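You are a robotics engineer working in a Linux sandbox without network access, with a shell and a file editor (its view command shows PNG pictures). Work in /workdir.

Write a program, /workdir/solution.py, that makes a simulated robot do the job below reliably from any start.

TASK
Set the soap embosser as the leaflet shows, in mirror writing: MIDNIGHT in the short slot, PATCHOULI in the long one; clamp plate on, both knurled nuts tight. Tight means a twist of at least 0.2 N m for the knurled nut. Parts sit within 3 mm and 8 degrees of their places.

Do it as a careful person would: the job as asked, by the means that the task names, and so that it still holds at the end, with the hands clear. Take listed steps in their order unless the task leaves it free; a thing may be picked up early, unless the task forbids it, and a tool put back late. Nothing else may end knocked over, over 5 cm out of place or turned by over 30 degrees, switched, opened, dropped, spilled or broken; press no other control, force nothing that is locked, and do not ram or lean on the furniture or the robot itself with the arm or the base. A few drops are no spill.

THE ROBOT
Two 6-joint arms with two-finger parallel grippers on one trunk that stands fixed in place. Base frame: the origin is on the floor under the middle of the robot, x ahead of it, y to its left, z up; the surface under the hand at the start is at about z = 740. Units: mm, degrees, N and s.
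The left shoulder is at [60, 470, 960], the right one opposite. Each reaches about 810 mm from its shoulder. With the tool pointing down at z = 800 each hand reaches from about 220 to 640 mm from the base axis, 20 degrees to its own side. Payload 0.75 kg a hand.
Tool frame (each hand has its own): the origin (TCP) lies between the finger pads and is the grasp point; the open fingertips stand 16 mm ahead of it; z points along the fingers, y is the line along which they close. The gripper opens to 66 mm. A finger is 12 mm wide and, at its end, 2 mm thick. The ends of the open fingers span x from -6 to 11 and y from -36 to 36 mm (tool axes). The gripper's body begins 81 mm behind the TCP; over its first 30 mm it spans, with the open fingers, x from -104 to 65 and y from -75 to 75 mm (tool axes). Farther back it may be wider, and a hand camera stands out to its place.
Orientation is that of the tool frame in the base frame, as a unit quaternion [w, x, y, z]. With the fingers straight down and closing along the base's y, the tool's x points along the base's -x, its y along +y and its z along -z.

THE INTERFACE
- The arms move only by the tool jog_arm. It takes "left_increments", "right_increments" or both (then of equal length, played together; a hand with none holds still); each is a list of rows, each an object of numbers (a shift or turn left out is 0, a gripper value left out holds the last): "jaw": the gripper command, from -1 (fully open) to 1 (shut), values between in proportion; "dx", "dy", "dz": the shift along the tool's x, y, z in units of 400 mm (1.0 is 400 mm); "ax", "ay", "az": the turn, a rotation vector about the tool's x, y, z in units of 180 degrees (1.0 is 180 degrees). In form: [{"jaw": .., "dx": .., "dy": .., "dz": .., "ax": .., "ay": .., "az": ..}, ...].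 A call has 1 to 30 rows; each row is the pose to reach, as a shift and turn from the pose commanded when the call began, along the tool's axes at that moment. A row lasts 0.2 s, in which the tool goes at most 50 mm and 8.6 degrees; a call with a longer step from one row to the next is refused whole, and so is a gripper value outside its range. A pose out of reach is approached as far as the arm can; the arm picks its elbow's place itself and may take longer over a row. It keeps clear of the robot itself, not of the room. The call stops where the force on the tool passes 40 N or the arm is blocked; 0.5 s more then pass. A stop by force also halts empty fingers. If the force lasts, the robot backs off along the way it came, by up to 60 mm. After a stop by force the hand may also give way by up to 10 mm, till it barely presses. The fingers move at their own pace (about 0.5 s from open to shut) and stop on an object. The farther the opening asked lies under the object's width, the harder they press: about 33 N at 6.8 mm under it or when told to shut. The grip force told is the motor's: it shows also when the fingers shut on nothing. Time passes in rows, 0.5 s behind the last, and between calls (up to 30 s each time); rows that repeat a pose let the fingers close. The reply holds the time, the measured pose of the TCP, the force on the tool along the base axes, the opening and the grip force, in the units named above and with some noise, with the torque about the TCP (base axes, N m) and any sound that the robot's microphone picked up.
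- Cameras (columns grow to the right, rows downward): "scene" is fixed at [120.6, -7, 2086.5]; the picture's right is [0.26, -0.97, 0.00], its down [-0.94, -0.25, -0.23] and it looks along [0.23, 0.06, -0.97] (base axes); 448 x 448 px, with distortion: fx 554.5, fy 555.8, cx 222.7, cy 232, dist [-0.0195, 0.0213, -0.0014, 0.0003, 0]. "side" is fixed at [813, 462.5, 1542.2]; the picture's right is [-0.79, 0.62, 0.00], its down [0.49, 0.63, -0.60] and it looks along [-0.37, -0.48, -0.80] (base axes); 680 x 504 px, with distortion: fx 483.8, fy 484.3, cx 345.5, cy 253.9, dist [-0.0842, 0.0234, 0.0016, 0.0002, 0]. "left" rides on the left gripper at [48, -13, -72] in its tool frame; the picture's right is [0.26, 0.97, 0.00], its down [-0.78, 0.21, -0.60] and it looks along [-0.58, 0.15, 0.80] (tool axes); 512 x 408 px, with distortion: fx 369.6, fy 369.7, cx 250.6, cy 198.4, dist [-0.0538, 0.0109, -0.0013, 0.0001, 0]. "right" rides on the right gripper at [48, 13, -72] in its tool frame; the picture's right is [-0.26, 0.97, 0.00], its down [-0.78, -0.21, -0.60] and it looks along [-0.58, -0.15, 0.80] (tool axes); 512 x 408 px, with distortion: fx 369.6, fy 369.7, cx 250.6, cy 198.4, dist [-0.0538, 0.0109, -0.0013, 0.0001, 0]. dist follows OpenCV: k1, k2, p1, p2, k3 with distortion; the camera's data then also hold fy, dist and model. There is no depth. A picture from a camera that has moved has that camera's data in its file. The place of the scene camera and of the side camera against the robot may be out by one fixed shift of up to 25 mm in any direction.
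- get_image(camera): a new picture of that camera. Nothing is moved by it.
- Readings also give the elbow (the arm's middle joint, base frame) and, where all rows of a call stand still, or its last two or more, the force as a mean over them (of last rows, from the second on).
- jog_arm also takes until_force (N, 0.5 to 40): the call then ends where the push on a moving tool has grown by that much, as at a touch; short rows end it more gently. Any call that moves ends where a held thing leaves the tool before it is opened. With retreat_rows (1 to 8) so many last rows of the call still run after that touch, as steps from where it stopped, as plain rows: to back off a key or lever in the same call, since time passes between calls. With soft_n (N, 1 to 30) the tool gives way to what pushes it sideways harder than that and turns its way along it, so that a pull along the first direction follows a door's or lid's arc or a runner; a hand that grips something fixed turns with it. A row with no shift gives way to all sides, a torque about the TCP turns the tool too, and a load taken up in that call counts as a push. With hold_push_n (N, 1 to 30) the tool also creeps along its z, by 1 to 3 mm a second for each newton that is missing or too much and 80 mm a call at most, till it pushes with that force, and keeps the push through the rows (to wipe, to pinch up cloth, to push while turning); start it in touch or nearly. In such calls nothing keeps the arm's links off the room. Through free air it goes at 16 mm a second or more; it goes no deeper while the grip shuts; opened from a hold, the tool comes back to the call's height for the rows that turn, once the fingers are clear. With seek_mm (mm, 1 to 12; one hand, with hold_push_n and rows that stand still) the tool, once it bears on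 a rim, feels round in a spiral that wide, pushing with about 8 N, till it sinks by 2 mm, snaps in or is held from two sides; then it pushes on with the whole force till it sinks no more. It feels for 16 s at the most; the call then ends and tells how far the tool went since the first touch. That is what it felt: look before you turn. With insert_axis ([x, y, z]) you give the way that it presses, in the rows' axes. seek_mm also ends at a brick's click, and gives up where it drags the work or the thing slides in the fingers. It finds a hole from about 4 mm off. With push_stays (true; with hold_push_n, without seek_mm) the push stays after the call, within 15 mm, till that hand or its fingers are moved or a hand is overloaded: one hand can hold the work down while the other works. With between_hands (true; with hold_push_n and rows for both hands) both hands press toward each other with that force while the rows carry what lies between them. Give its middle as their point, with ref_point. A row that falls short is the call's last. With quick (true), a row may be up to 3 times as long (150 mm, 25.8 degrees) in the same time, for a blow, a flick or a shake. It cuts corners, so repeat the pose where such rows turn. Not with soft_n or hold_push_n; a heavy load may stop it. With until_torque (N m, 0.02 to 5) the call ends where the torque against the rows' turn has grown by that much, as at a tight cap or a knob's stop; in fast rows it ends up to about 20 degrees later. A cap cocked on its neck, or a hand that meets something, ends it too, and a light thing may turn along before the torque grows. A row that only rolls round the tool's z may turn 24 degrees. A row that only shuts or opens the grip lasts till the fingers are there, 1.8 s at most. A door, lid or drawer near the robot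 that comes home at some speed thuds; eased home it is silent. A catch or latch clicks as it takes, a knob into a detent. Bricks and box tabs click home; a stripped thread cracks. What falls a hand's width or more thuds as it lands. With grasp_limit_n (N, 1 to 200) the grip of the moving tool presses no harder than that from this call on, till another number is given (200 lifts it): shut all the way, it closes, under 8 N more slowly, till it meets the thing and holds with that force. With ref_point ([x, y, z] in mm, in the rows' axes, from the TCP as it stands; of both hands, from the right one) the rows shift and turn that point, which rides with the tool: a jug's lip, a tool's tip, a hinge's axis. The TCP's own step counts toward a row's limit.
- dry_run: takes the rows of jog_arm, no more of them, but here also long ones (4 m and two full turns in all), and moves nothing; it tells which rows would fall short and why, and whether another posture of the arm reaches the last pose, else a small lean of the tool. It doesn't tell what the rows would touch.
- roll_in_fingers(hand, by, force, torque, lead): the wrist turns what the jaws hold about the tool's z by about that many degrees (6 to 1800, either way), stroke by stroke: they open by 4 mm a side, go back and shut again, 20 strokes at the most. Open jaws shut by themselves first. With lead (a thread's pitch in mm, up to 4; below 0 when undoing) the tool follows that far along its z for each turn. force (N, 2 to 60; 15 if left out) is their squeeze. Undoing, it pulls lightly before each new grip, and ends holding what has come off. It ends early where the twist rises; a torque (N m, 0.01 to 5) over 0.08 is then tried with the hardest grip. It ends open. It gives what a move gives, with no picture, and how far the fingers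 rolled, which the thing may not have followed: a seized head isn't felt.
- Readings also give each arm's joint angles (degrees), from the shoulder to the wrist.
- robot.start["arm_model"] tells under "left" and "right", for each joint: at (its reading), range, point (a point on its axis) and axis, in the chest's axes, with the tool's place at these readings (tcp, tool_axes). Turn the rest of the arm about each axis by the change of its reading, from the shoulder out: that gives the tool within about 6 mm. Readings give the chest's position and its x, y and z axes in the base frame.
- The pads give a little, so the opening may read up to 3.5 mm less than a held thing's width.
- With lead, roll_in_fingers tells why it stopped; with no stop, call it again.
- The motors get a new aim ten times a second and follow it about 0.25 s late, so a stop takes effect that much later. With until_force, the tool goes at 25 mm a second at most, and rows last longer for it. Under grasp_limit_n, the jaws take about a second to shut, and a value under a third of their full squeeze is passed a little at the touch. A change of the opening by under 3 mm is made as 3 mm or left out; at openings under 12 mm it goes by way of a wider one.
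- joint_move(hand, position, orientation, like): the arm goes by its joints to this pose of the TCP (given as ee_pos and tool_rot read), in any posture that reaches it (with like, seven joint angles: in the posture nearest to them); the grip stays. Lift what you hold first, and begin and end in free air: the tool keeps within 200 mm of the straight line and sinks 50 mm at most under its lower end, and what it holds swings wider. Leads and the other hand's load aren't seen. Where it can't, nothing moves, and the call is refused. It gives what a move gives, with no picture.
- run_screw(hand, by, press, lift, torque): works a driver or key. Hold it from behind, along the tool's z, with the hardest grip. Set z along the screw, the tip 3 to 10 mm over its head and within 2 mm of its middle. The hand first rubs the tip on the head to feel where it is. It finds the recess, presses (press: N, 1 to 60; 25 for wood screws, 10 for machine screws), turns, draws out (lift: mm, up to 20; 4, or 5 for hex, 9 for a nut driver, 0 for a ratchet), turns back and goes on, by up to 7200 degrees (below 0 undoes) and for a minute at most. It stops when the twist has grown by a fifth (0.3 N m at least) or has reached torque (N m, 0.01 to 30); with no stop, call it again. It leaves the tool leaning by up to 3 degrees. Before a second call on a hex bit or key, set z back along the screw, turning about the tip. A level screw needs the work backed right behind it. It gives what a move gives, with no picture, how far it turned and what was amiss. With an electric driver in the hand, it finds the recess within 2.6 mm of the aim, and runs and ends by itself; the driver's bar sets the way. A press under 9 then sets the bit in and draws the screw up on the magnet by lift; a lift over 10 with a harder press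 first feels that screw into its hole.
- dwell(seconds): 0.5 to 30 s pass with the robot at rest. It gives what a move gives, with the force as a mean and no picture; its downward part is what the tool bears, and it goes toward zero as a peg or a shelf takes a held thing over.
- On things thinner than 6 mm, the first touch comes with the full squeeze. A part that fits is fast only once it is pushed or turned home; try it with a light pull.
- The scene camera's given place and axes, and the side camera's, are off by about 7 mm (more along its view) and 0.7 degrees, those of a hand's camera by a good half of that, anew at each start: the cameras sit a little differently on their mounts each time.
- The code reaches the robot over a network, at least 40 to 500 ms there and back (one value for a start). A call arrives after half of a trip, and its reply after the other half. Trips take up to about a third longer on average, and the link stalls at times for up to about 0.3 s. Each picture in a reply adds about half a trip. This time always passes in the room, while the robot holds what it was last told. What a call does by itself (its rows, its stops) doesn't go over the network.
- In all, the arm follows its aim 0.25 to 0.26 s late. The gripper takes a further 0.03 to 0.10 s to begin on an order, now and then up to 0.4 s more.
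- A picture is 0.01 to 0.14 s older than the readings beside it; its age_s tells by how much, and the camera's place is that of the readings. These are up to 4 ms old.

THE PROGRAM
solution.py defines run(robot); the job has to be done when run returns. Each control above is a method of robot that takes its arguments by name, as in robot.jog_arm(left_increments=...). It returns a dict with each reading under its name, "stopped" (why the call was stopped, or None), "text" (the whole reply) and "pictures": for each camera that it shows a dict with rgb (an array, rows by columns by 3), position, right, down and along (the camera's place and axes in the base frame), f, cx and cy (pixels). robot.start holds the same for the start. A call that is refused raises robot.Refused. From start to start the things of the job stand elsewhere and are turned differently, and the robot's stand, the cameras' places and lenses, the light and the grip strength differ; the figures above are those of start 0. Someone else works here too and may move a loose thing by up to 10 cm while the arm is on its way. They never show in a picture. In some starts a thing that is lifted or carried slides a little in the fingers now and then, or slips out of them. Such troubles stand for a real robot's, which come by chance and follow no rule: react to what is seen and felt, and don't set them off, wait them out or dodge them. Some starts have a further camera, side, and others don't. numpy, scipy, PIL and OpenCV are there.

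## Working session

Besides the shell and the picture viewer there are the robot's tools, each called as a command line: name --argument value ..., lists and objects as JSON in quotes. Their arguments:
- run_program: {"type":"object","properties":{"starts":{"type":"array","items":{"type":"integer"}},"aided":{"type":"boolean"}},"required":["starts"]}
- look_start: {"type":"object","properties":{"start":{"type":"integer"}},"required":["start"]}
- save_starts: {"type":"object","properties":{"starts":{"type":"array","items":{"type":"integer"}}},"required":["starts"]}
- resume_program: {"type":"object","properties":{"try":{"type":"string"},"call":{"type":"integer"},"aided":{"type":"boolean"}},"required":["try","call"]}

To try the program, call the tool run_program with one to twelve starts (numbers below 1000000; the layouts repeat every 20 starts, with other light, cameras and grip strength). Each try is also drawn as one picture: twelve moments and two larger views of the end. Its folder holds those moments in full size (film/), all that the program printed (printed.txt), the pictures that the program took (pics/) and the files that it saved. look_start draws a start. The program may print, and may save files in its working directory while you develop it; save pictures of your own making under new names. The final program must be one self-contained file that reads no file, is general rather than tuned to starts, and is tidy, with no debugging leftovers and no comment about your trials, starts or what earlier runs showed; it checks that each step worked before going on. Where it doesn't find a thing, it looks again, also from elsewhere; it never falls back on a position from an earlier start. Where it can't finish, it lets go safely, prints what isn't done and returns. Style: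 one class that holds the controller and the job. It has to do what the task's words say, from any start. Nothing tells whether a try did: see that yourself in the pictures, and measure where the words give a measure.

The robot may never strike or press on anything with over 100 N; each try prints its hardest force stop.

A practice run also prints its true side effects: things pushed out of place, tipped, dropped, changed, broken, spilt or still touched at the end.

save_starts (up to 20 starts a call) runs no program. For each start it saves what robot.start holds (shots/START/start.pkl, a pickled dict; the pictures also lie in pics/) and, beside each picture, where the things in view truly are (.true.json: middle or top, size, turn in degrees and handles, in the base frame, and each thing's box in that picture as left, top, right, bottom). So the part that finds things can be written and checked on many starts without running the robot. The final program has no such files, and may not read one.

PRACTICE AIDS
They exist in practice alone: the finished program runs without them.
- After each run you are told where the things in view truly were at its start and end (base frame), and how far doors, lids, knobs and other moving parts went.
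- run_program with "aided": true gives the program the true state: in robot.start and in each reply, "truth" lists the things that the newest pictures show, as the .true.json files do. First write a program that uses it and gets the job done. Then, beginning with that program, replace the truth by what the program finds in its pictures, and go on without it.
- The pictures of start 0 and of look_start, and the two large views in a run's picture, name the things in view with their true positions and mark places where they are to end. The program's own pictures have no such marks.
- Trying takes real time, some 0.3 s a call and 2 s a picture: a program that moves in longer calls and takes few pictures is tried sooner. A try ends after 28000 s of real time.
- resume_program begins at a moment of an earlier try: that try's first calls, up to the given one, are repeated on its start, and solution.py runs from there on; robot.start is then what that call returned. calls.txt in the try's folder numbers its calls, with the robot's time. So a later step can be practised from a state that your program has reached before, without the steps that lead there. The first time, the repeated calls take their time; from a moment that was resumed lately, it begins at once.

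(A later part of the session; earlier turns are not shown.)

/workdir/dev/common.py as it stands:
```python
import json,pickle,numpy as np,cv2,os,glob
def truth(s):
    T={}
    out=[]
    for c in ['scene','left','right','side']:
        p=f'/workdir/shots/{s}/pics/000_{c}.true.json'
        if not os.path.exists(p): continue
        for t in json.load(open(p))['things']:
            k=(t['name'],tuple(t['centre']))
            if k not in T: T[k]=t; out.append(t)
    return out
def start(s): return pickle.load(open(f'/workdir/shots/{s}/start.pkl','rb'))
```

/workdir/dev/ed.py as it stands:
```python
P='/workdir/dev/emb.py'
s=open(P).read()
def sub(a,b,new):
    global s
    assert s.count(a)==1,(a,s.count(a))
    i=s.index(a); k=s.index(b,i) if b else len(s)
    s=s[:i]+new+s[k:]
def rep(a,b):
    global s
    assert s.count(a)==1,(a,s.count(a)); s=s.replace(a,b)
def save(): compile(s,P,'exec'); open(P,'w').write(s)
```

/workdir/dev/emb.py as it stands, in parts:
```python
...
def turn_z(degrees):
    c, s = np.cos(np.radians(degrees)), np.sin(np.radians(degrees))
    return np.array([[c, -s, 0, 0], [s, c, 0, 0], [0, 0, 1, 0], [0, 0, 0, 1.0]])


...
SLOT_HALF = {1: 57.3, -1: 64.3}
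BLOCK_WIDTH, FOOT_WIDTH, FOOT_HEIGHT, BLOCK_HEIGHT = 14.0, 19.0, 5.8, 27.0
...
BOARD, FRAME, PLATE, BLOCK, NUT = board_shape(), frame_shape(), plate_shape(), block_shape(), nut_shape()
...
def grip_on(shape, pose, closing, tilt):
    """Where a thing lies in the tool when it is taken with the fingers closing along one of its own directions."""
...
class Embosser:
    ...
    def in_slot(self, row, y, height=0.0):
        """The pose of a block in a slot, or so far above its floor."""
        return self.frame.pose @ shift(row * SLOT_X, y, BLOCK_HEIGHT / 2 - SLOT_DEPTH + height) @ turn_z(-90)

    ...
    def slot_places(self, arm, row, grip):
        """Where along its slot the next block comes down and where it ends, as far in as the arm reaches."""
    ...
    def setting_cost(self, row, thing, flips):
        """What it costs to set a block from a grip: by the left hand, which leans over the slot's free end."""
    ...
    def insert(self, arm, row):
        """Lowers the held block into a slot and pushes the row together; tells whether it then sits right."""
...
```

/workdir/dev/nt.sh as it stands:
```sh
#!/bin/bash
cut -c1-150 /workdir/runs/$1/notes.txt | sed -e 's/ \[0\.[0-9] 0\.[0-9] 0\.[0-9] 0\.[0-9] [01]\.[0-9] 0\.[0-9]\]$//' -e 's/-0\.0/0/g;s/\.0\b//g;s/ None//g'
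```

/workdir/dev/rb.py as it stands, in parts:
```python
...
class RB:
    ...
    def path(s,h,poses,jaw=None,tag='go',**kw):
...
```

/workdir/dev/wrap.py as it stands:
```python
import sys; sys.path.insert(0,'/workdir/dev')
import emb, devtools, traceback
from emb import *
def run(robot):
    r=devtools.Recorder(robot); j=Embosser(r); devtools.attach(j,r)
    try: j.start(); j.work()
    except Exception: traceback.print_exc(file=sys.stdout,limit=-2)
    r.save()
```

```bash
cd /workdir/dev; export OMP_NUM_THREADS=1; cat > ../e.py <<'EOF'
import sys; sys.path.insert(0,'/workdir/dev')
from ed import rep,sub,save
sub("    def setting_cost(self","    def sight_frame",'''    def setting_cost(self, row, thing, flips):
        """What it costs to set a block from a grip: by the left hand, which leans over the slot's free end."""
        left, costs = self.arms["left"], {}
        for tilt in (12, 20, 28, 34):
            grip = grip_on(BLOCK, np.eye(4), np.array([0, 1, 0]), tilt)
            start, final = self.slot_places(left, row, grip)
            behind = final - BLOCK_WIDTH * (len(self.rows[row]) + 0.5) + SLOT_HALF[row] - 1
            effort = self.effort(left, thing, self.in_slot(row, start, 3), grip)
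            costs[tilt] = (min(effort, 6) + abs(tilt - 25) / 10 + behind / 5, grip)
        least = min(cost for cost, _ in costs.values())

        def wanted(arm, grip):
            matches = [cost for flip in flips if arm is left for cost, setting in costs.values()
                       if abs((grip @ turn_z(flip) - setting)[:3, :3]).max() < 0.05]
            return min(matches, default=np.inf) - least

        return wanted

''')
save()
EOF
python3 ../e.py && (timeout 500 python3 plansim.py 4 12 18 0 > /tmp/a.txt 2>&1 & timeout 500 python3 plansim.py 9 11 13 > /tmp/b.txt 2>&1; wait); cat /tmp/a.txt /tmp/b.txt | sed 's/ .:rl\b//g;s/ .:ll\b//g'; cp wrap.py ../solution.py
```

```text
4 1/9s I:lll H:lll A:lll U:rll
12 1/6s O:r(16)ll
18 2/10s D:lll N:rll T:lll H:lll
0 1/6s I:rrl H:l(16)ll
9 1/7s I:rrl O:l*l
11 1/6s T:l*(15)l O:l*l
13 1/6s T:rll
```

run_program --starts '[0,2,4,8,9,11,12,14,16,18]'

```text
start 0: the program ran to its end; ended at 3034 s after 1427 calls; force stops 0; side effects: none; picture: runs/016_start0/film.png
truly, at the start (base frame, mm): clamp plate middle [342.0, 56.0, 762.0], turned -90.0 degrees; letter m block middle [507.0, -141.0, 762.0], turned 26.0 degrees; letter i block middle [541.0, 303.0, 754.0], turned -77.0 degrees; letter d block middle [270.0, 303.0, 754.0], turned 142.0 degrees; letter n block middle [425.0, -196.0, 762.0], turned 125.0 degrees; letter i block middle [247.0, -46.0, 747.0], turned -50.0 degrees; letter g block middle [494.0, 295.0, 762.0], turned 34.0 degrees; letter h block middle [563.0, 15.0, 748.0], turned -94.0 degrees; letter t block middle [306.0, -90.0, 762.0], turned 90.0 degrees; letter p block middle [266.0, -139.0, 754.0], turned -13.0 degrees; letter a block middle [257.0, 229.0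, 747.0], turned 11.0 degrees; letter t block middle [347.0, -186.0, 762.0], turned -123.0 degrees; letter c block middle [520.0, 221.0, 762.0], turned 178.0 degrees; letter h block middle [273.0, 109.0, 754.0], turned 174.0 degrees; letter o block middle [523.0, 68.0, 762.0], turned -72.0 degrees; letter u block middle [268.0, 25.0, 754.0], turned -18.0 degrees
truly, at the end (base frame, mm): clamp plate middle [339.0, 53.0, 762.0], turned -90.0 degrees; letter m block middle [462.0, 7.0, 770.0], turned -88.0 degrees; letter i block middle [460.0, 62.0, 770.0], turned -88.0 degrees; letter d block middle [461.0, 35.0, 770.0], turned -88.0 degrees; letter n block middle [460.0, 48.0, 770.0], turned -88.0 degrees; letter i block middle [426.0, 109.0, 770.0], turned -87.0 degrees; letter g block middle [459.0, 76.0, 770.0], turned -88.0 degrees; letter h block middle [429.0, 54.0, 770.0], turned -88.0 degrees; letter t block middle [458.0, 104.0, 770.0], turned -88.0 degrees; letter p block middle [430.0, -1.0, 770.0], turned -88.0 degrees; letter a block middle [429.0, 12.0, 770.0], turned -88.0 degrees; letter t block middle [429.0, 26.0, 770.0], turned -88.0 degrees; letter c block middle [428.0, 40.0, 770.0], turned -88.0 degrees; letter h block middle [459.0, 90.0, 770.0], turned -88.0 degrees; letter o block middle [428.0, 68.0, 770.0], turned 92.0 degrees; letter u block middle [428.0, 82.0, 770.0], turned -87.0 degrees
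Trouble with the clamp plate: the frame is not where it was.
Trouble with letter 6 of PATCHOULI: it is not where it should be.
Trouble with letter 6 of PATCHOULI: no block with that letter was found.
Trouble with the clamp plate: the frame is not where it was.
Trouble with the clamp plate: the frame is not where it was.
Trouble with the clamp plate: the frame is not where it was.
Trouble with the clamp plate: the frame is not where it was.
Trouble with the clamp plate: the frame is not where it was.

start 2: the program ran to its end; ended at 2266 s after 1355 calls; force stops 0; side effects: st nut0 on the floor; picture: runs/016_start2/film.png
truly, at the start (base frame, mm): clamp plate middle [342.0, 156.0, 762.0], turned -90.0 degrees; letter m block middle [554.0, 130.0, 747.0], turned -61.0 degrees; letter i block middle [299.0, 319.0, 762.0], turned -7.0 degrees; letter d block middle [519.0, 339.0, 762.0], turned 125.0 degrees; letter n block middle [451.0, -87.0, 762.0], turned -85.0 degrees; letter i block middle [431.0, 308.0, 762.0], turned -66.0 degrees; letter g block middle [267.0, 207.0, 754.0], turned 146.0 degrees; letter h block middle [336.0, 427.0, 762.0], turned 128.0 degrees; letter t block middle [329.0, 3.0, 762.0], turned -102.0 degrees; letter p block middle [325.0, -106.0, 762.0], turned -80.0 degrees; letter a block middle [544.0, 168.0, 747.0], turned -168.0 degrees; letter t block middle [509.0, 40.0, 762.0], turned -107.0 degrees; letter c block middle [543.0, 188.0, 747.0], turned -22.0 degrees; letter h block middle [346.0, 328.0, 762.0], turned 38.0 degrees; letter o block middle [542.0, -13.0, 754.0], turned 114.0 degrees; letter u block middle [266.0, 41.0, 754.0], turned 48.0 degrees
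truly, at the end (base frame, mm): clamp plate middle [453.0, 157.0, 764.0], turned -91.0 degrees; letter m block middle [469.0, 108.0, 770.0], turned -91.0 degrees; letter i block middle [469.0, 164.0, 770.0], turned -91.0 degrees; letter d block middle [469.0, 136.0, 770.0], turned -91.0 degrees; letter n block middle [469.0, 150.0, 770.0], turned -91.0 degrees; letter i block middle [438.0, 212.0, 770.0], turned 89.0 degrees; letter g block middle [470.0, 178.0, 770.0], turned -91.0 degrees; letter h block middle [437.0, 157.0, 770.0], turned -90.0 degrees; letter t block middle [437.0, 129.0, 770.0], turned -91.0 degrees; letter p block middle [437.0, 101.0, 770.0], turned -91.0 degrees; letter a block middle [437.0, 115.0, 770.0], turned -91.0 degrees; letter t block middle [470.0, 206.0, 770.0], turned -91.0 degrees; letter c block middle [437.0, 143.0, 770.0], turned -91.0 degrees; letter h block middle [470.0, 192.0, 770.0], turned -91.0 degrees; letter o block middle [438.0, 171.0, 770.0], turned 89.0 degrees; letter u block middle [438.0, 185.0, 770.0], turned -91.0 degrees
Trouble with letter 4 of PATCHOULI: it is not where it should be.
Trouble with putting on the right nut: the nut did not go onto its stud.
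Trouble with putting on the left nut: it slipped out of the fingers.
Trouble with putting on the left nut: no nut was found.
Trouble with putting on the left nut: no nut was found.
Trouble with putting on the left nut: no nut was found.
Trouble with putting on the left nut: no nut was found.
Trouble with putting on the left nut: no nut was found.

start 4: the program ran to its end; ended at 2631 s after 1333 calls; force stops 0; side effects: st d0 on the floor; st i1 on the floor; picture: runs/016_start4/film.png
truly, at the start (base frame, mm): clamp plate middle [342.0, -44.0, 762.0], turned -90.0 degrees; letter m block middle [465.0, -194.0, 762.0], turned 94.0 degrees; letter i block middle [550.0, 147.0, 747.0], turned 18.0 degrees; letter d block middle [264.0, 114.0, 754.0], turned -179.0 degrees; letter n block middle [543.0, -69.0, 754.0], turned 15.0 degrees; letter i block middle [518.0, 58.0, 762.0], turned -138.0 degrees; letter g block middle [456.0, 101.0, 762.0], turned -104.0 degrees; letter h block middle [245.0, -23.0, 747.0], turned 156.0 degrees; letter t block middle [339.0, -303.0, 762.0], turned 78.0 degrees; letter p block middle [475.0, -345.0, 747.0], turned -93.0 degrees; letter a block middle [562.0, 195.0, 748.0], turned 103.0 degrees; letter t block middle [489.0, -229.0, 762.0], turned 4.0 degrees; letter c block middle [285.0, 38.0, 762.0], turned -105.0 degrees; letter h block middle [444.0, 235.0, 762.0], turned -84.0 degrees; letter o block middle [266.0, -189.0, 754.0], turned -99.0 degrees; letter u block middle [559.0, -316.0, 748.0], turned -97.0 degrees
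truly, at the end (base frame, mm): clamp plate middle [342.0, -44.0, 762.0], turned -90.0 degrees; letter m block middle [464.0, -91.0, 770.0], turned -91.0 degrees; letter i block middle [464.0, -77.0, 770.0], turned 89.0 degrees; letter d block middle [686.0, 108.0, 7.0], turned -3.0 degrees; letter n block middle [543.0, -69.0, 754.0], turned 15.0 degrees; letter i block middle [290.0, 641.0, 7.0], turned 25.0 degrees; letter g block middle [456.0, 101.0, 762.0], turned -104.0 degrees; letter h block middle [318.0, 112.0, 762.0], turned 39.0 degrees; letter t block middle [339.0, -303.0, 762.0], turned 78.0 degrees; letter p block middle [389.0, 124.0, 762.0], turned 59.0 degrees; letter a block middle [347.0, 163.0, 762.0], turned -2.0 degrees; letter t block middle [489.0, -229.0, 762.0], turned 4.0 degrees; letter c block middle [285.0, 38.0, 762.0], turned -105.0 degrees; letter h block middle [444.0, 235.0, 762.0], turned -84.0 degrees; letter o block middle [266.0, -189.0, 754.0], turned -99.0 degrees; letter u block middle [364.0, 95.0, 762.0], turned -1.0 degrees
Trouble with letter 4 of MIDNIGHT: no block with that letter was found.
Trouble with letter 2 of MIDNIGHT: it did not go into its slot.
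Trouble with letter 2 of MIDNIGHT: it did not go into its slot.
Trouble with letter 2 of MIDNIGHT: it did not go into its slot.
Trouble with letter 1 of MIDNIGHT: it slipped out of the fingers.
Trouble with letter 3 of MIDNIGHT: no block with that letter was found.
Trouble with letter 1 of MIDNIGHT: no block with that letter was found.
Trouble with letter 1 of MIDNIGHT: no block with that letter was found.
Trouble with letter 1 of MIDNIGHT: no block with that letter was found.
Trouble with letter 1 of MIDNIGHT: no block with that letter was found.
Trouble with letter 1 of MIDNIGHT: no block with that letter was found.

start 8: the program ran to its end; ended at 2460 s after 1362 calls; force stops 0; side effects: none; picture: runs/016_start8/film.png
truly, at the start (base frame, mm): clamp plate middle [342.0, 56.0, 762.0], turned -90.0 degrees; letter m block middle [432.0, -242.0, 747.0], turned 114.0 degrees; letter i block middle [256.0, 301.0, 747.0], turned -105.0 degrees; letter d block middle [265.0, 167.0, 754.0], turned 94.0 degrees; letter n block middle [328.0, -200.0, 762.0], turned -5.0 degrees; letter i block middle [268.0, 242.0, 754.0], turned -24.0 degrees; letter g block middle [547.0, 119.0, 749.0], turned -98.0 degrees; letter h block middle [507.0, -68.0, 762.0], turned 174.0 degrees; letter t block middle [266.0, -178.0, 754.0], turned 34.0 degrees; letter p block middle [324.0, -102.0, 762.0], turned 153.0 degrees; letter a block middle [553.0, 163.0, 749.0], turned -7.0 degrees; letter t block middle [257.0, 98.0, 747.0], turned -33.0 degrees; letter c block middle [368.0, 231.0, 762.0], turned 100.0 degrees; letter h block middle [476.0, 248.0, 762.0], turned -177.0 degrees; letter o block middle [255.0, -39.0, 747.0], turned -146.0 degrees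; letter u block middle [388.0, -254.0, 747.0], turned -34.0 degrees
truly, at the end (base frame, mm): clamp plate middle [349.0, 53.0, 762.0], turned -90.0 degrees; letter m block middle [469.0, 6.0, 770.0], turned -90.0 degrees; letter i block middle [468.0, 20.0, 770.0], turned 90.0 degrees; letter d block middle [469.0, 34.0, 770.0], turned -90.0 degrees; letter n block middle [469.0, 48.0, 770.0], turned 90.0 degrees; letter i block middle [469.0, 61.0, 770.0], turned 90.0 degrees; letter g block middle [469.0, 75.0, 770.0], turned -90.0 degrees; letter h block middle [468.0, 89.0, 770.0], turned 90.0 degrees; letter t block middle [469.0, 105.0, 770.0], turned -90.0 degrees; letter p block middle [437.0, -1.0, 770.0], turned -90.0 degrees; letter a block middle [437.0, 13.0, 770.0], turned -90.0 degrees; letter t block middle [437.0, 27.0, 770.0], turned -90.0 degrees; letter c block middle [436.0, 40.0, 770.0], turned -90.0 degrees; letter h block middle [437.0, 54.0, 770.0], turned 90.0 degrees; letter o block middle [437.0, 70.0, 770.0], turned -90.0 degrees; letter u block middle [436.0, 83.0, 770.0], turned -90.0 degrees
Trouble with letter 1 of MIDNIGHT: it is not where it should be.
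Trouble with the clamp plate: the frame is not where it was.
Trouble with the clamp plate: the frame is not where it was.
Trouble with the clamp plate: the frame is not where it was.
Trouble with the clamp plate: the frame is not where it was.
Trouble with the clamp plate: the frame is not where it was.
Trouble with the clamp plate: the frame is not where it was.

start 9: the program ran to its end; ended at 1236 s after 558 calls; force stops 0; side effects: st i0 on the floor; picture: runs/016_start9/film.png
truly, at the start (base frame, mm): clamp plate middle [442.0, 56.0, 762.0], turned -90.0 degrees; letter m block middle [616.0, -28.0, 762.0], turned 50.0 degrees; letter i block middle [396.0, 202.0, 762.0], turned 126.0 degrees; letter d block middle [552.0, 209.0, 762.0], turned 172.0 degrees; letter n block middle [413.0, -183.0, 762.0], turned 25.0 degrees; letter i block middle [365.0, -71.0, 747.0], turned -177.0 degrees; letter g block middle [581.0, 311.0, 762.0], turned 55.0 degrees; letter h block middle [656.0, 265.0, 748.0], turned 104.0 degrees; letter t block middle [443.0, 223.0, 762.0], turned -149.0 degrees; letter p block middle [504.0, -207.0, 762.0], turned -145.0 degrees; letter a block middle [421.0, 300.0, 762.0], turned 43.0 degrees; letter t block middle [364.0, -160.0, 754.0], turned 70.0 degrees; letter c block middle [398.0, 249.0, 762.0], turned 126.0 degrees; letter h block middle [493.0, 261.0, 762.0], turned 12.0 degrees; letter o block middle [638.0, 103.0, 754.0], turned -176.0 degrees; letter u block middle [452.0, -234.0, 754.0], turned 0.0 degrees
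truly, at the end (base frame, mm): clamp plate middle [442.0, 56.0, 762.0], turned -90.0 degrees; letter m block middle [568.0, 64.0, 770.0], turned -90.0 degrees; letter i block middle [-618.0, 510.0, 7.0], turned -105.0 degrees; letter d block middle [552.0, 209.0, 762.0], turned 172.0 degrees; letter n block middle [413.0, -183.0, 762.0], turned 25.0 degrees; letter i block middle [405.0, -101.0, 762.0], turned -60.0 degrees; letter g block middle [581.0, 311.0, 762.0], turned 55.0 degrees; letter h block middle [409.0, 209.0, 762.0], turned 100.0 degrees; letter t block middle [443.0, 223.0, 762.0], turned -149.0 degrees; letter p block middle [504.0, -207.0, 762.0], turned -145.0 degrees; letter a block middle [421.0, 300.0, 762.0], turned 43.0 degrees; letter t block middle [364.0, -160.0, 754.0], turned 70.0 degrees; letter c block middle [398.0, 249.0, 762.0], turned 126.0 degrees; letter h block middle [493.0, 261.0, 762.0], turned 12.0 degrees; letter o block middle [638.0, 103.0, 754.0], turned -176.0 degrees; letter u block middle [452.0, -234.0, 754.0], turned 0.0 degrees
Trouble with letter 3 of MIDNIGHT: no block with that letter was found.
Trouble with letter 3 of MIDNIGHT: no block with that letter was found.
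Trouble with letter 3 of MIDNIGHT: no block with that letter was found.
Trouble with letter 3 of MIDNIGHT: no block with that letter was found.
Trouble with letter 3 of MIDNIGHT: no block with that letter was found.
Trouble with letter 3 of MIDNIGHT: no block with that letter was found.

start 11: the program ran to its end; ended at 1991 s after 1080 calls; force stops 0; side effects: none; picture: runs/016_start11/film.png
truly, at the start (base frame, mm): clamp plate middle [442.0, 56.0, 762.0], turned -90.0 degrees; letter m block middle [356.0, -153.0, 747.0], turned -126.0 degrees; letter i block middle [394.0, 240.0, 762.0], turned -34.0 degrees; letter d block middle [607.0, 272.0, 762.0], turned 127.0 degrees; letter n block middle [642.0, 113.0, 747.0], turned 10.0 degrees; letter i block middle [429.0, 254.0, 762.0], turned 155.0 degrees; letter g block middle [482.0, 258.0, 762.0], turned -67.0 degrees; letter h block middle [611.0, 166.0, 762.0], turned 81.0 degrees; letter t block middle [363.0, 161.0, 754.0], turned 152.0 degrees; letter p block middle [620.0, -104.0, 762.0], turned 80.0 degrees; letter a block middle [597.0, 200.0, 762.0], turned 68.0 degrees; letter t block middle [614.0, 73.0, 762.0], turned 98.0 degrees; letter c block middle [437.0, 213.0, 762.0], turned -178.0 degrees; letter h block middle [416.0, 321.0, 762.0], turned 7.0 degrees; letter o block middle [620.0, 41.0, 762.0], turned -100.0 degrees; letter u block middle [439.0, -128.0, 762.0], turned 91.0 degrees
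truly, at the end (base frame, mm): clamp plate middle [445.0, 59.0, 762.0], turned -90.0 degrees; letter m block middle [568.0, 7.0, 770.0], turned -90.0 degrees; letter i block middle [568.0, 20.0, 770.0], turned 90.0 degrees; letter d block middle [569.0, 34.0, 770.0], turned -90.0 degrees; letter n block middle [568.0, 48.0, 770.0], turned 90.0 degrees; letter i block middle [536.0, 111.0, 770.0], turned 90.0 degrees; letter g block middle [569.0, 76.0, 770.0], turned -90.0 degrees; letter h block middle [568.0, 90.0, 770.0], turned -90.0 degrees; letter t block middle [537.0, 27.0, 770.0], turned -90.0 degrees; letter p block middle [537.0, -1.0, 770.0], turned -90.0 degrees; letter a block middle [536.0, 13.0, 770.0], turned -90.0 degrees; letter t block middle [569.0, 104.0, 770.0], turned -90.0 degrees; letter c block middle [536.0, 40.0, 770.0], turned -90.0 degrees; letter h block middle [536.0, 54.0, 770.0], turned -90.0 degrees; letter o block middle [536.0, 68.0, 770.0], turned 90.0 degrees; letter u block middle [536.0, 82.0, 770.0], turned -90.0 degrees
Trouble with the clamp plate: the frame is not where it was.
Trouble with the clamp plate: the frame is not where it was.
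Trouble with the clamp plate: the frame is not where it was.
Trouble with the clamp plate: the frame is not where it was.
Trouble with the clamp plate: the frame is not where it was.
Trouble with the clamp plate: the frame is not where it was.

start 12: the program ran to its end; ended at 2139 s after 1165 calls; force stops 0; side effects: none; picture: runs/016_start12/film.png
truly, at the start (base frame, mm): clamp plate middle [392.0, 6.0, 762.0], turned -90.0 degrees; letter m block middle [467.0, -191.0, 762.0], turned 101.0 degrees; letter i block middle [560.0, 134.0, 762.0], turned 172.0 degrees; letter d block middle [298.0, -36.0, 747.0], turned 8.0 degrees; letter n block middle [349.0, -137.0, 762.0], turned -2.0 degrees; letter i block middle [401.0, -141.0, 762.0], turned 117.0 degrees; letter g block middle [432.0, 167.0, 762.0], turned -123.0 degrees; letter h block middle [565.0, -27.0, 762.0], turned 70.0 degrees; letter t block middle [561.0, -183.0, 762.0], turned -98.0 degrees; letter p block middle [303.0, -56.0, 747.0], turned 160.0 degrees; letter a block middle [492.0, 171.0, 762.0], turned 57.0 degrees; letter t block middle [455.0, -149.0, 762.0], turned 178.0 degrees; letter c block middle [314.0, 188.0, 754.0], turned 17.0 degrees; letter h block middle [594.0, 211.0, 754.0], turned -73.0 degrees; letter o block middle [606.0, -60.0, 747.0], turned 81.0 degrees; letter u block middle [572.0, 26.0, 762.0], turned -121.0 degrees
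truly, at the end (base frame, mm): clamp plate middle [397.0, 1.0, 762.0], turned -90.0 degrees; letter m block middle [520.0, -44.0, 770.0], turned -90.0 degrees; letter i block middle [519.0, -30.0, 770.0], turned 90.0 degrees; letter d block middle [520.0, -17.0, 770.0], turned -90.0 degrees; letter n block middle [520.0, -3.0, 770.0], turned -90.0 degrees; letter i block middle [520.0, 11.0, 770.0], turned 90.0 degrees; letter g block middle [520.0, 25.0, 770.0], turned -90.0 degrees; letter h block middle [488.0, 4.0, 770.0], turned -90.0 degrees; letter t block middle [520.0, 52.0, 770.0], turned -90.0 degrees; letter p block middle [488.0, -52.0, 770.0], turned -90.0 degrees; letter a block middle [488.0, -38.0, 770.0], turned -90.0 degrees; letter t block middle [487.0, -24.0, 770.0], turned -90.0 degrees; letter c block middle [488.0, -10.0, 770.0], turned -90.0 degrees; letter h block middle [520.0, 39.0, 770.0], turned -90.0 degrees; letter o block middle [488.0, 18.0, 770.0], turned -90.0 degrees; letter u block middle [488.0, 31.0, 770.0], turned -90.0 degrees
Trouble with the clamp plate: the frame is not where it was.
Trouble with the clamp plate: the frame is not where it was.
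Trouble with the clamp plate: the frame is not where it was.
Trouble with the clamp plate: the frame is not where it was.
Trouble with the clamp plate: the frame is not where it was.
Trouble with the clamp plate: the frame is not where it was.

start 14: the program ran to its end; ended at 2400 s after 1277 calls; force stops 0; side effects: none; picture: runs/016_start14/film.png
truly, at the start (base frame, mm): clamp plate middle [342.0, 6.0, 762.0], turned -90.0 degrees; letter m block middle [541.0, -153.0, 754.0], turned -152.0 degrees; letter i block middle [550.0, -32.0, 747.0], turned 19.0 degrees; letter d block middle [266.0, -62.0, 754.0], turned 147.0 degrees; letter n block middle [473.0, -141.0, 762.0], turned -161.0 degrees; letter i block middle [520.0, 260.0, 762.0], turned -80.0 degrees; letter g block middle [248.0, 160.0, 747.0], turned -166.0 degrees; letter h block middle [258.0, 136.0, 748.0], turned -86.0 degrees; letter t block middle [399.0, -138.0, 762.0], turned -52.0 degrees; letter p block middle [314.0, -216.0, 762.0], turned 63.0 degrees; letter a block middle [296.0, 255.0, 762.0], turned -10.0 degrees; letter t block middle [344.0, -265.0, 762.0], turned 174.0 degrees; letter c block middle [323.0, 145.0, 762.0], turned -162.0 degrees; letter h block middle [397.0, 20.0, 762.0], turned 89.0 degrees; letter o block middle [546.0, -235.0, 747.0], turned -38.0 degrees; letter u block middle [564.0, -108.0, 748.0], turned -87.0 degrees
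truly, at the end (base frame, mm): clamp plate middle [337.0, 5.0, 762.0], turned -91.0 degrees; letter m block middle [468.0, -44.0, 770.0], turned -90.0 degrees; letter i block middle [436.0, 61.0, 770.0], turned 89.0 degrees; letter d block middle [467.0, -15.0, 770.0], turned -90.0 degrees; letter n block middle [468.0, -2.0, 770.0], turned -90.0 degrees; letter i block middle [468.0, 12.0, 770.0], turned 90.0 degrees; letter g block middle [468.0, 26.0, 770.0], turned -90.0 degrees; letter h block middle [436.0, 5.0, 770.0], turned 90.0 degrees; letter t block middle [435.0, -23.0, 770.0], turned -90.0 degrees; letter p block middle [436.0, -51.0, 770.0], turned -90.0 degrees; letter a block middle [436.0, -37.0, 770.0], turned -90.0 degrees; letter t block middle [468.0, 55.0, 770.0], turned -90.0 degrees; letter c block middle [435.0, -9.0, 770.0], turned -90.0 degrees; letter h block middle [468.0, 40.0, 770.0], turned 91.0 degrees; letter o block middle [436.0, 19.0, 770.0], turned 90.0 degrees; letter u block middle [435.0, 33.0, 770.0], turned -90.0 degrees
Trouble with letter 6 of PATCHOULI: no block with that letter was found.
Trouble with the clamp plate: the frame is not where it was.
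Trouble with the clamp plate: the frame is not where it was.
Trouble with the clamp plate: the frame is not where it was.
Trouble with the clamp plate: the frame is not where it was.
Trouble with the clamp plate: the frame is not where it was.
Trouble with the clamp plate: the frame is not where it was.

start 16: the program ran to its end; ended at 2644 s after 1386 calls; force stops 0; side effects: none; picture: runs/016_start16/film.png
truly, at the start (base frame, mm): clamp plate middle [342.0, 156.0, 762.0], turned -90.0 degrees; letter m block middle [522.0, 38.0, 762.0], turned 75.0 degrees; letter i block middle [248.0, 165.0, 747.0], turned 23.0 degrees; letter d block middle [519.0, 242.0, 762.0], turned -75.0 degrees; letter n block middle [505.0, -110.0, 762.0], turned -66.0 degrees; letter i block middle [546.0, 310.0, 754.0], turned -79.0 degrees; letter g block middle [268.0, 333.0, 754.0], turned 116.0 degrees; letter h block middle [466.0, 342.0, 762.0], turned 99.0 degrees; letter t block middle [497.0, -80.0, 762.0], turned -81.0 degrees; letter p block middle [265.0, 39.0, 754.0], turned -70.0 degrees; letter a block middle [354.0, 430.0, 762.0], turned 125.0 degrees; letter t block middle [538.0, -2.0, 754.0], turned -149.0 degrees; letter c block middle [540.0, 146.0, 754.0], turned 158.0 degrees; letter h block middle [246.0, 283.0, 748.0], turned 17.0 degrees; letter o block middle [255.0, 117.0, 747.0], turned 128.0 degrees; letter u block middle [323.0, -8.0, 762.0], turned -147.0 degrees
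truly, at the end (base frame, mm): clamp plate middle [463.0, 163.0, 764.0], turned -116.0 degrees; letter m block middle [456.0, 114.0, 770.0], turned -116.0 degrees; letter i block middle [473.0, 221.0, 770.0], turned 64.0 degrees; letter d block middle [468.0, 138.0, 770.0], turned -116.0 degrees; letter n block middle [475.0, 151.0, 770.0], turned -116.0 degrees; letter i block middle [462.0, 126.0, 770.0], turned -116.0 degrees; letter g block middle [487.0, 177.0, 770.0], turned -116.0 degrees; letter h block middle [493.0, 189.0, 770.0], turned -116.0 degrees; letter t block middle [499.0, 202.0, 770.0], turned -116.0 degrees; letter p block middle [424.0, 121.0, 770.0], turned -116.0 degrees; letter a block middle [430.0, 133.0, 770.0], turned -116.0 degrees; letter t block middle [437.0, 146.0, 770.0], turned -116.0 degrees; letter c block middle [442.0, 158.0, 770.0], turned -116.0 degrees; letter h block middle [448.0, 171.0, 770.0], turned -116.0 degrees; letter o block middle [454.0, 183.0, 770.0], turned -116.0 degrees; letter u block middle [460.0, 196.0, 770.0], turned -116.0 degrees
Trouble with the clamp plate: the frame is not where it was.
Trouble with putting on the left nut: the nut is not on its stud.
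Trouble with tightening the right nut: the nut is not on its stud.
Trouble with tightening the right nut: the nut is not on its stud.
Trouble with tightening the right nut: the nut is not on its stud.
Trouble with tightening the right nut: the nut is not on its stud.
Trouble with tightening the right nut: the nut is not on its stud.
Trouble with tightening the right nut: the nut is not on its stud.

start 18: the program ran to its end; ended at 4700 s after 2087 calls; force stops 0; side effects: none; picture: runs/016_start18/film.png
truly, at the start (base frame, mm): clamp plate middle [392.0, 6.0, 762.0], turned -90.0 degrees; letter m block middle [446.0, -23.0, 762.0], turned 172.0 degrees; letter i block middle [593.0, 171.0, 754.0], turned -144.0 degrees; letter d block middle [606.0, 218.0, 748.0], turned 62.0 degrees; letter n block middle [297.0, -165.0, 747.0], turned -41.0 degrees; letter i block middle [339.0, 261.0, 762.0], turned -31.0 degrees; letter g block middle [343.0, 194.0, 762.0], turned -85.0 degrees; letter h block middle [560.0, -61.0, 762.0], turned -30.0 degrees; letter t block middle [300.0, -9.0, 747.0], turned -179.0 degrees; letter p block middle [570.0, 24.0, 762.0], turned -41.0 degrees; letter a block middle [440.0, 151.0, 762.0], turned 2.0 degrees; letter t block middle [421.0, -163.0, 762.0], turned -2.0 degrees; letter c block middle [495.0, 183.0, 762.0], turned -72.0 degrees; letter h block middle [591.0, 246.0, 747.0], turned -164.0 degrees; letter o block middle [563.0, -110.0, 762.0], turned -104.0 degrees; letter u block middle [503.0, -156.0, 762.0], turned -146.0 degrees
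truly, at the end (base frame, mm): clamp plate middle [393.0, 5.0, 762.0], turned -90.0 degrees; letter m block middle [359.0, -152.0, 769.0], turned 178.0 degrees; letter i block middle [593.0, 171.0, 754.0], turned -144.0 degrees; letter d block middle [385.0, 229.0, 755.0], turned -49.0 degrees; letter n block middle [374.0, 155.0, 762.0], turned -24.0 degrees; letter i block middle [514.0, 27.0, 770.0], turned -18.0 degrees; letter g block middle [359.0, 169.0, 762.0], turned 178.0 degrees; letter h block middle [561.0, -62.0, 762.0], turned -30.0 degrees; letter t block middle [355.0, 236.0, 762.0], turned -81.0 degrees; letter p block middle [571.0, 23.0, 762.0], turned -41.0 degrees; letter a block middle [439.0, 178.0, 762.0], turned -166.0 degrees; letter t block middle [422.0, -164.0, 762.0], turned -2.0 degrees; letter c block middle [480.0, 178.0, 756.0], turned 84.0 degrees; letter h block middle [363.0, 131.0, 762.0], turned 8.0 degrees; letter o block middle [564.0, -111.0, 762.0], turned -104.0 degrees; letter u block middle [504.0, -157.0, 762.0], turned -146.0 degrees
Trouble with letter 3 of MIDNIGHT: it is not where it should be.
Trouble with letter 3 of MIDNIGHT: it is not where it should be.
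Trouble with letter 3 of MIDNIGHT: no block with that letter was found.
Trouble with letter 3 of MIDNIGHT: it is not in the fingers as it should be.
Trouble with letter 4 of MIDNIGHT: it is not in the fingers as it should be.
Trouble with letter 4 of MIDNIGHT: it is not where it should be.
Trouble with letter 6 of MIDNIGHT: it is not where it should be.
Trouble with letter 1 of MIDNIGHT: it is not in the fingers as it should be.
Trouble with letter 1 of MIDNIGHT: it is not where it should be.
Trouble with letter 1 of MIDNIGHT: it is not where it should be.
Trouble with letter 1 of MIDNIGHT: it is not where it should be.
Trouble with letter 1 of MIDNIGHT: it is not where it should be.
Trouble with letter 1 of MIDNIGHT: it is not where it should be.
```

```bash
cd /workdir; dev/nt.sh 016_start9 | grep -v CHECK | sed -n '1,/TROUBLE/p' | grep -E "plan|sits|pushed|TROU" | cut -c1-90; dev/nt.sh 016_start4 | grep -E "plan|sits [A-Z] .* FAIL|TROU|found" | cut -c1-90 | head -40
```

```text
91 plan M M True right -45 8.32 True
110 plan M M True left 34 1.96 False
130 pushed [-20.9 0.3 1.5 0.1 0.1 -0.4]
134 sits M 0.76 44 0.89 0.89 0.26 [0 -0.5 -0.1 -0.2 -0.3 -0.1]
134 plan I I True right 12 4.12 True
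153 plan I I True left 34 1.61 False
173 pushed [-21.7 1.6 0.6 -0.6 0.2 0.1]
177 sits I 0.76 44 0.92 0.92 2.11 [0 0.3 -0.2 0.5 0.2 0.2]
177 plan D False right 45 6.13 True
196 plan D False left 28 12.87 True
215 plan D False left -45 7.16 True
235 TROUBLE no block with that letter was found
82 plan M M True right -28 2.79 True
101 plan M M True left 34 0.68 False
124 plan I I True left 20 2.35 True
141 plan I I True left 34 0.68 False
160 plan D D True left 28 0.62 False
177 plan N False left 12 5.66 True
193 plan N False left 45 4.38 True
212 plan N False right -40 9.38 True
232 plan N False left 34 4.25 True
250 plan N False left 12 7.02 True
266 plan N False left -45 4.98 True
289 plan N False right -40 11.15 True
306 plan N False right -45 5.71 True
326 TROUBLE no block with that letter was found
386 found nut G H O E I P T A T nut U C ? L I
386 plan I I True left 34 0.68 False
446 TROUBLE it did not go into its slot
516 found nut G H O E P T A T nut U C L I ? I
516 plan I I True left 34 0.68 False
579 TROUBLE it did not go into its slot
651 found nut G H O E P T A T nut U C L I ? I
651 plan I I True left 34 0.68 False
714 TROUBLE it did not go into its slot
785 found nut G H O E P T A T nut U C L ? I ? I ?
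796 TROUBLE it slipped out of the fingers
892 found nut G H O E P T A T nut U C L ? I M I
911 plan M M True left 0 3.14 True
928 plan M M True left 34 0.68 False
952 plan I I True left 34 1.26 False
977 plan D False left -12 6.49 True
997 plan D False left -45 4.74 True
1017 TROUBLE no block with that letter was found
1093 found nut G H O E P T A T nut U C L H N I
1093 TROUBLE no block with that letter was found
1162 found nut G H O E P T A T nut U C L H I
1162 TROUBLE no block with that letter was found
1222 found nut G H O E P T A T nut U C L H I
1222 TROUBLE no block with that letter was found
1276 found nut G H O E P T A T nut U C L H I
1276 TROUBLE no block with that letter was found
```

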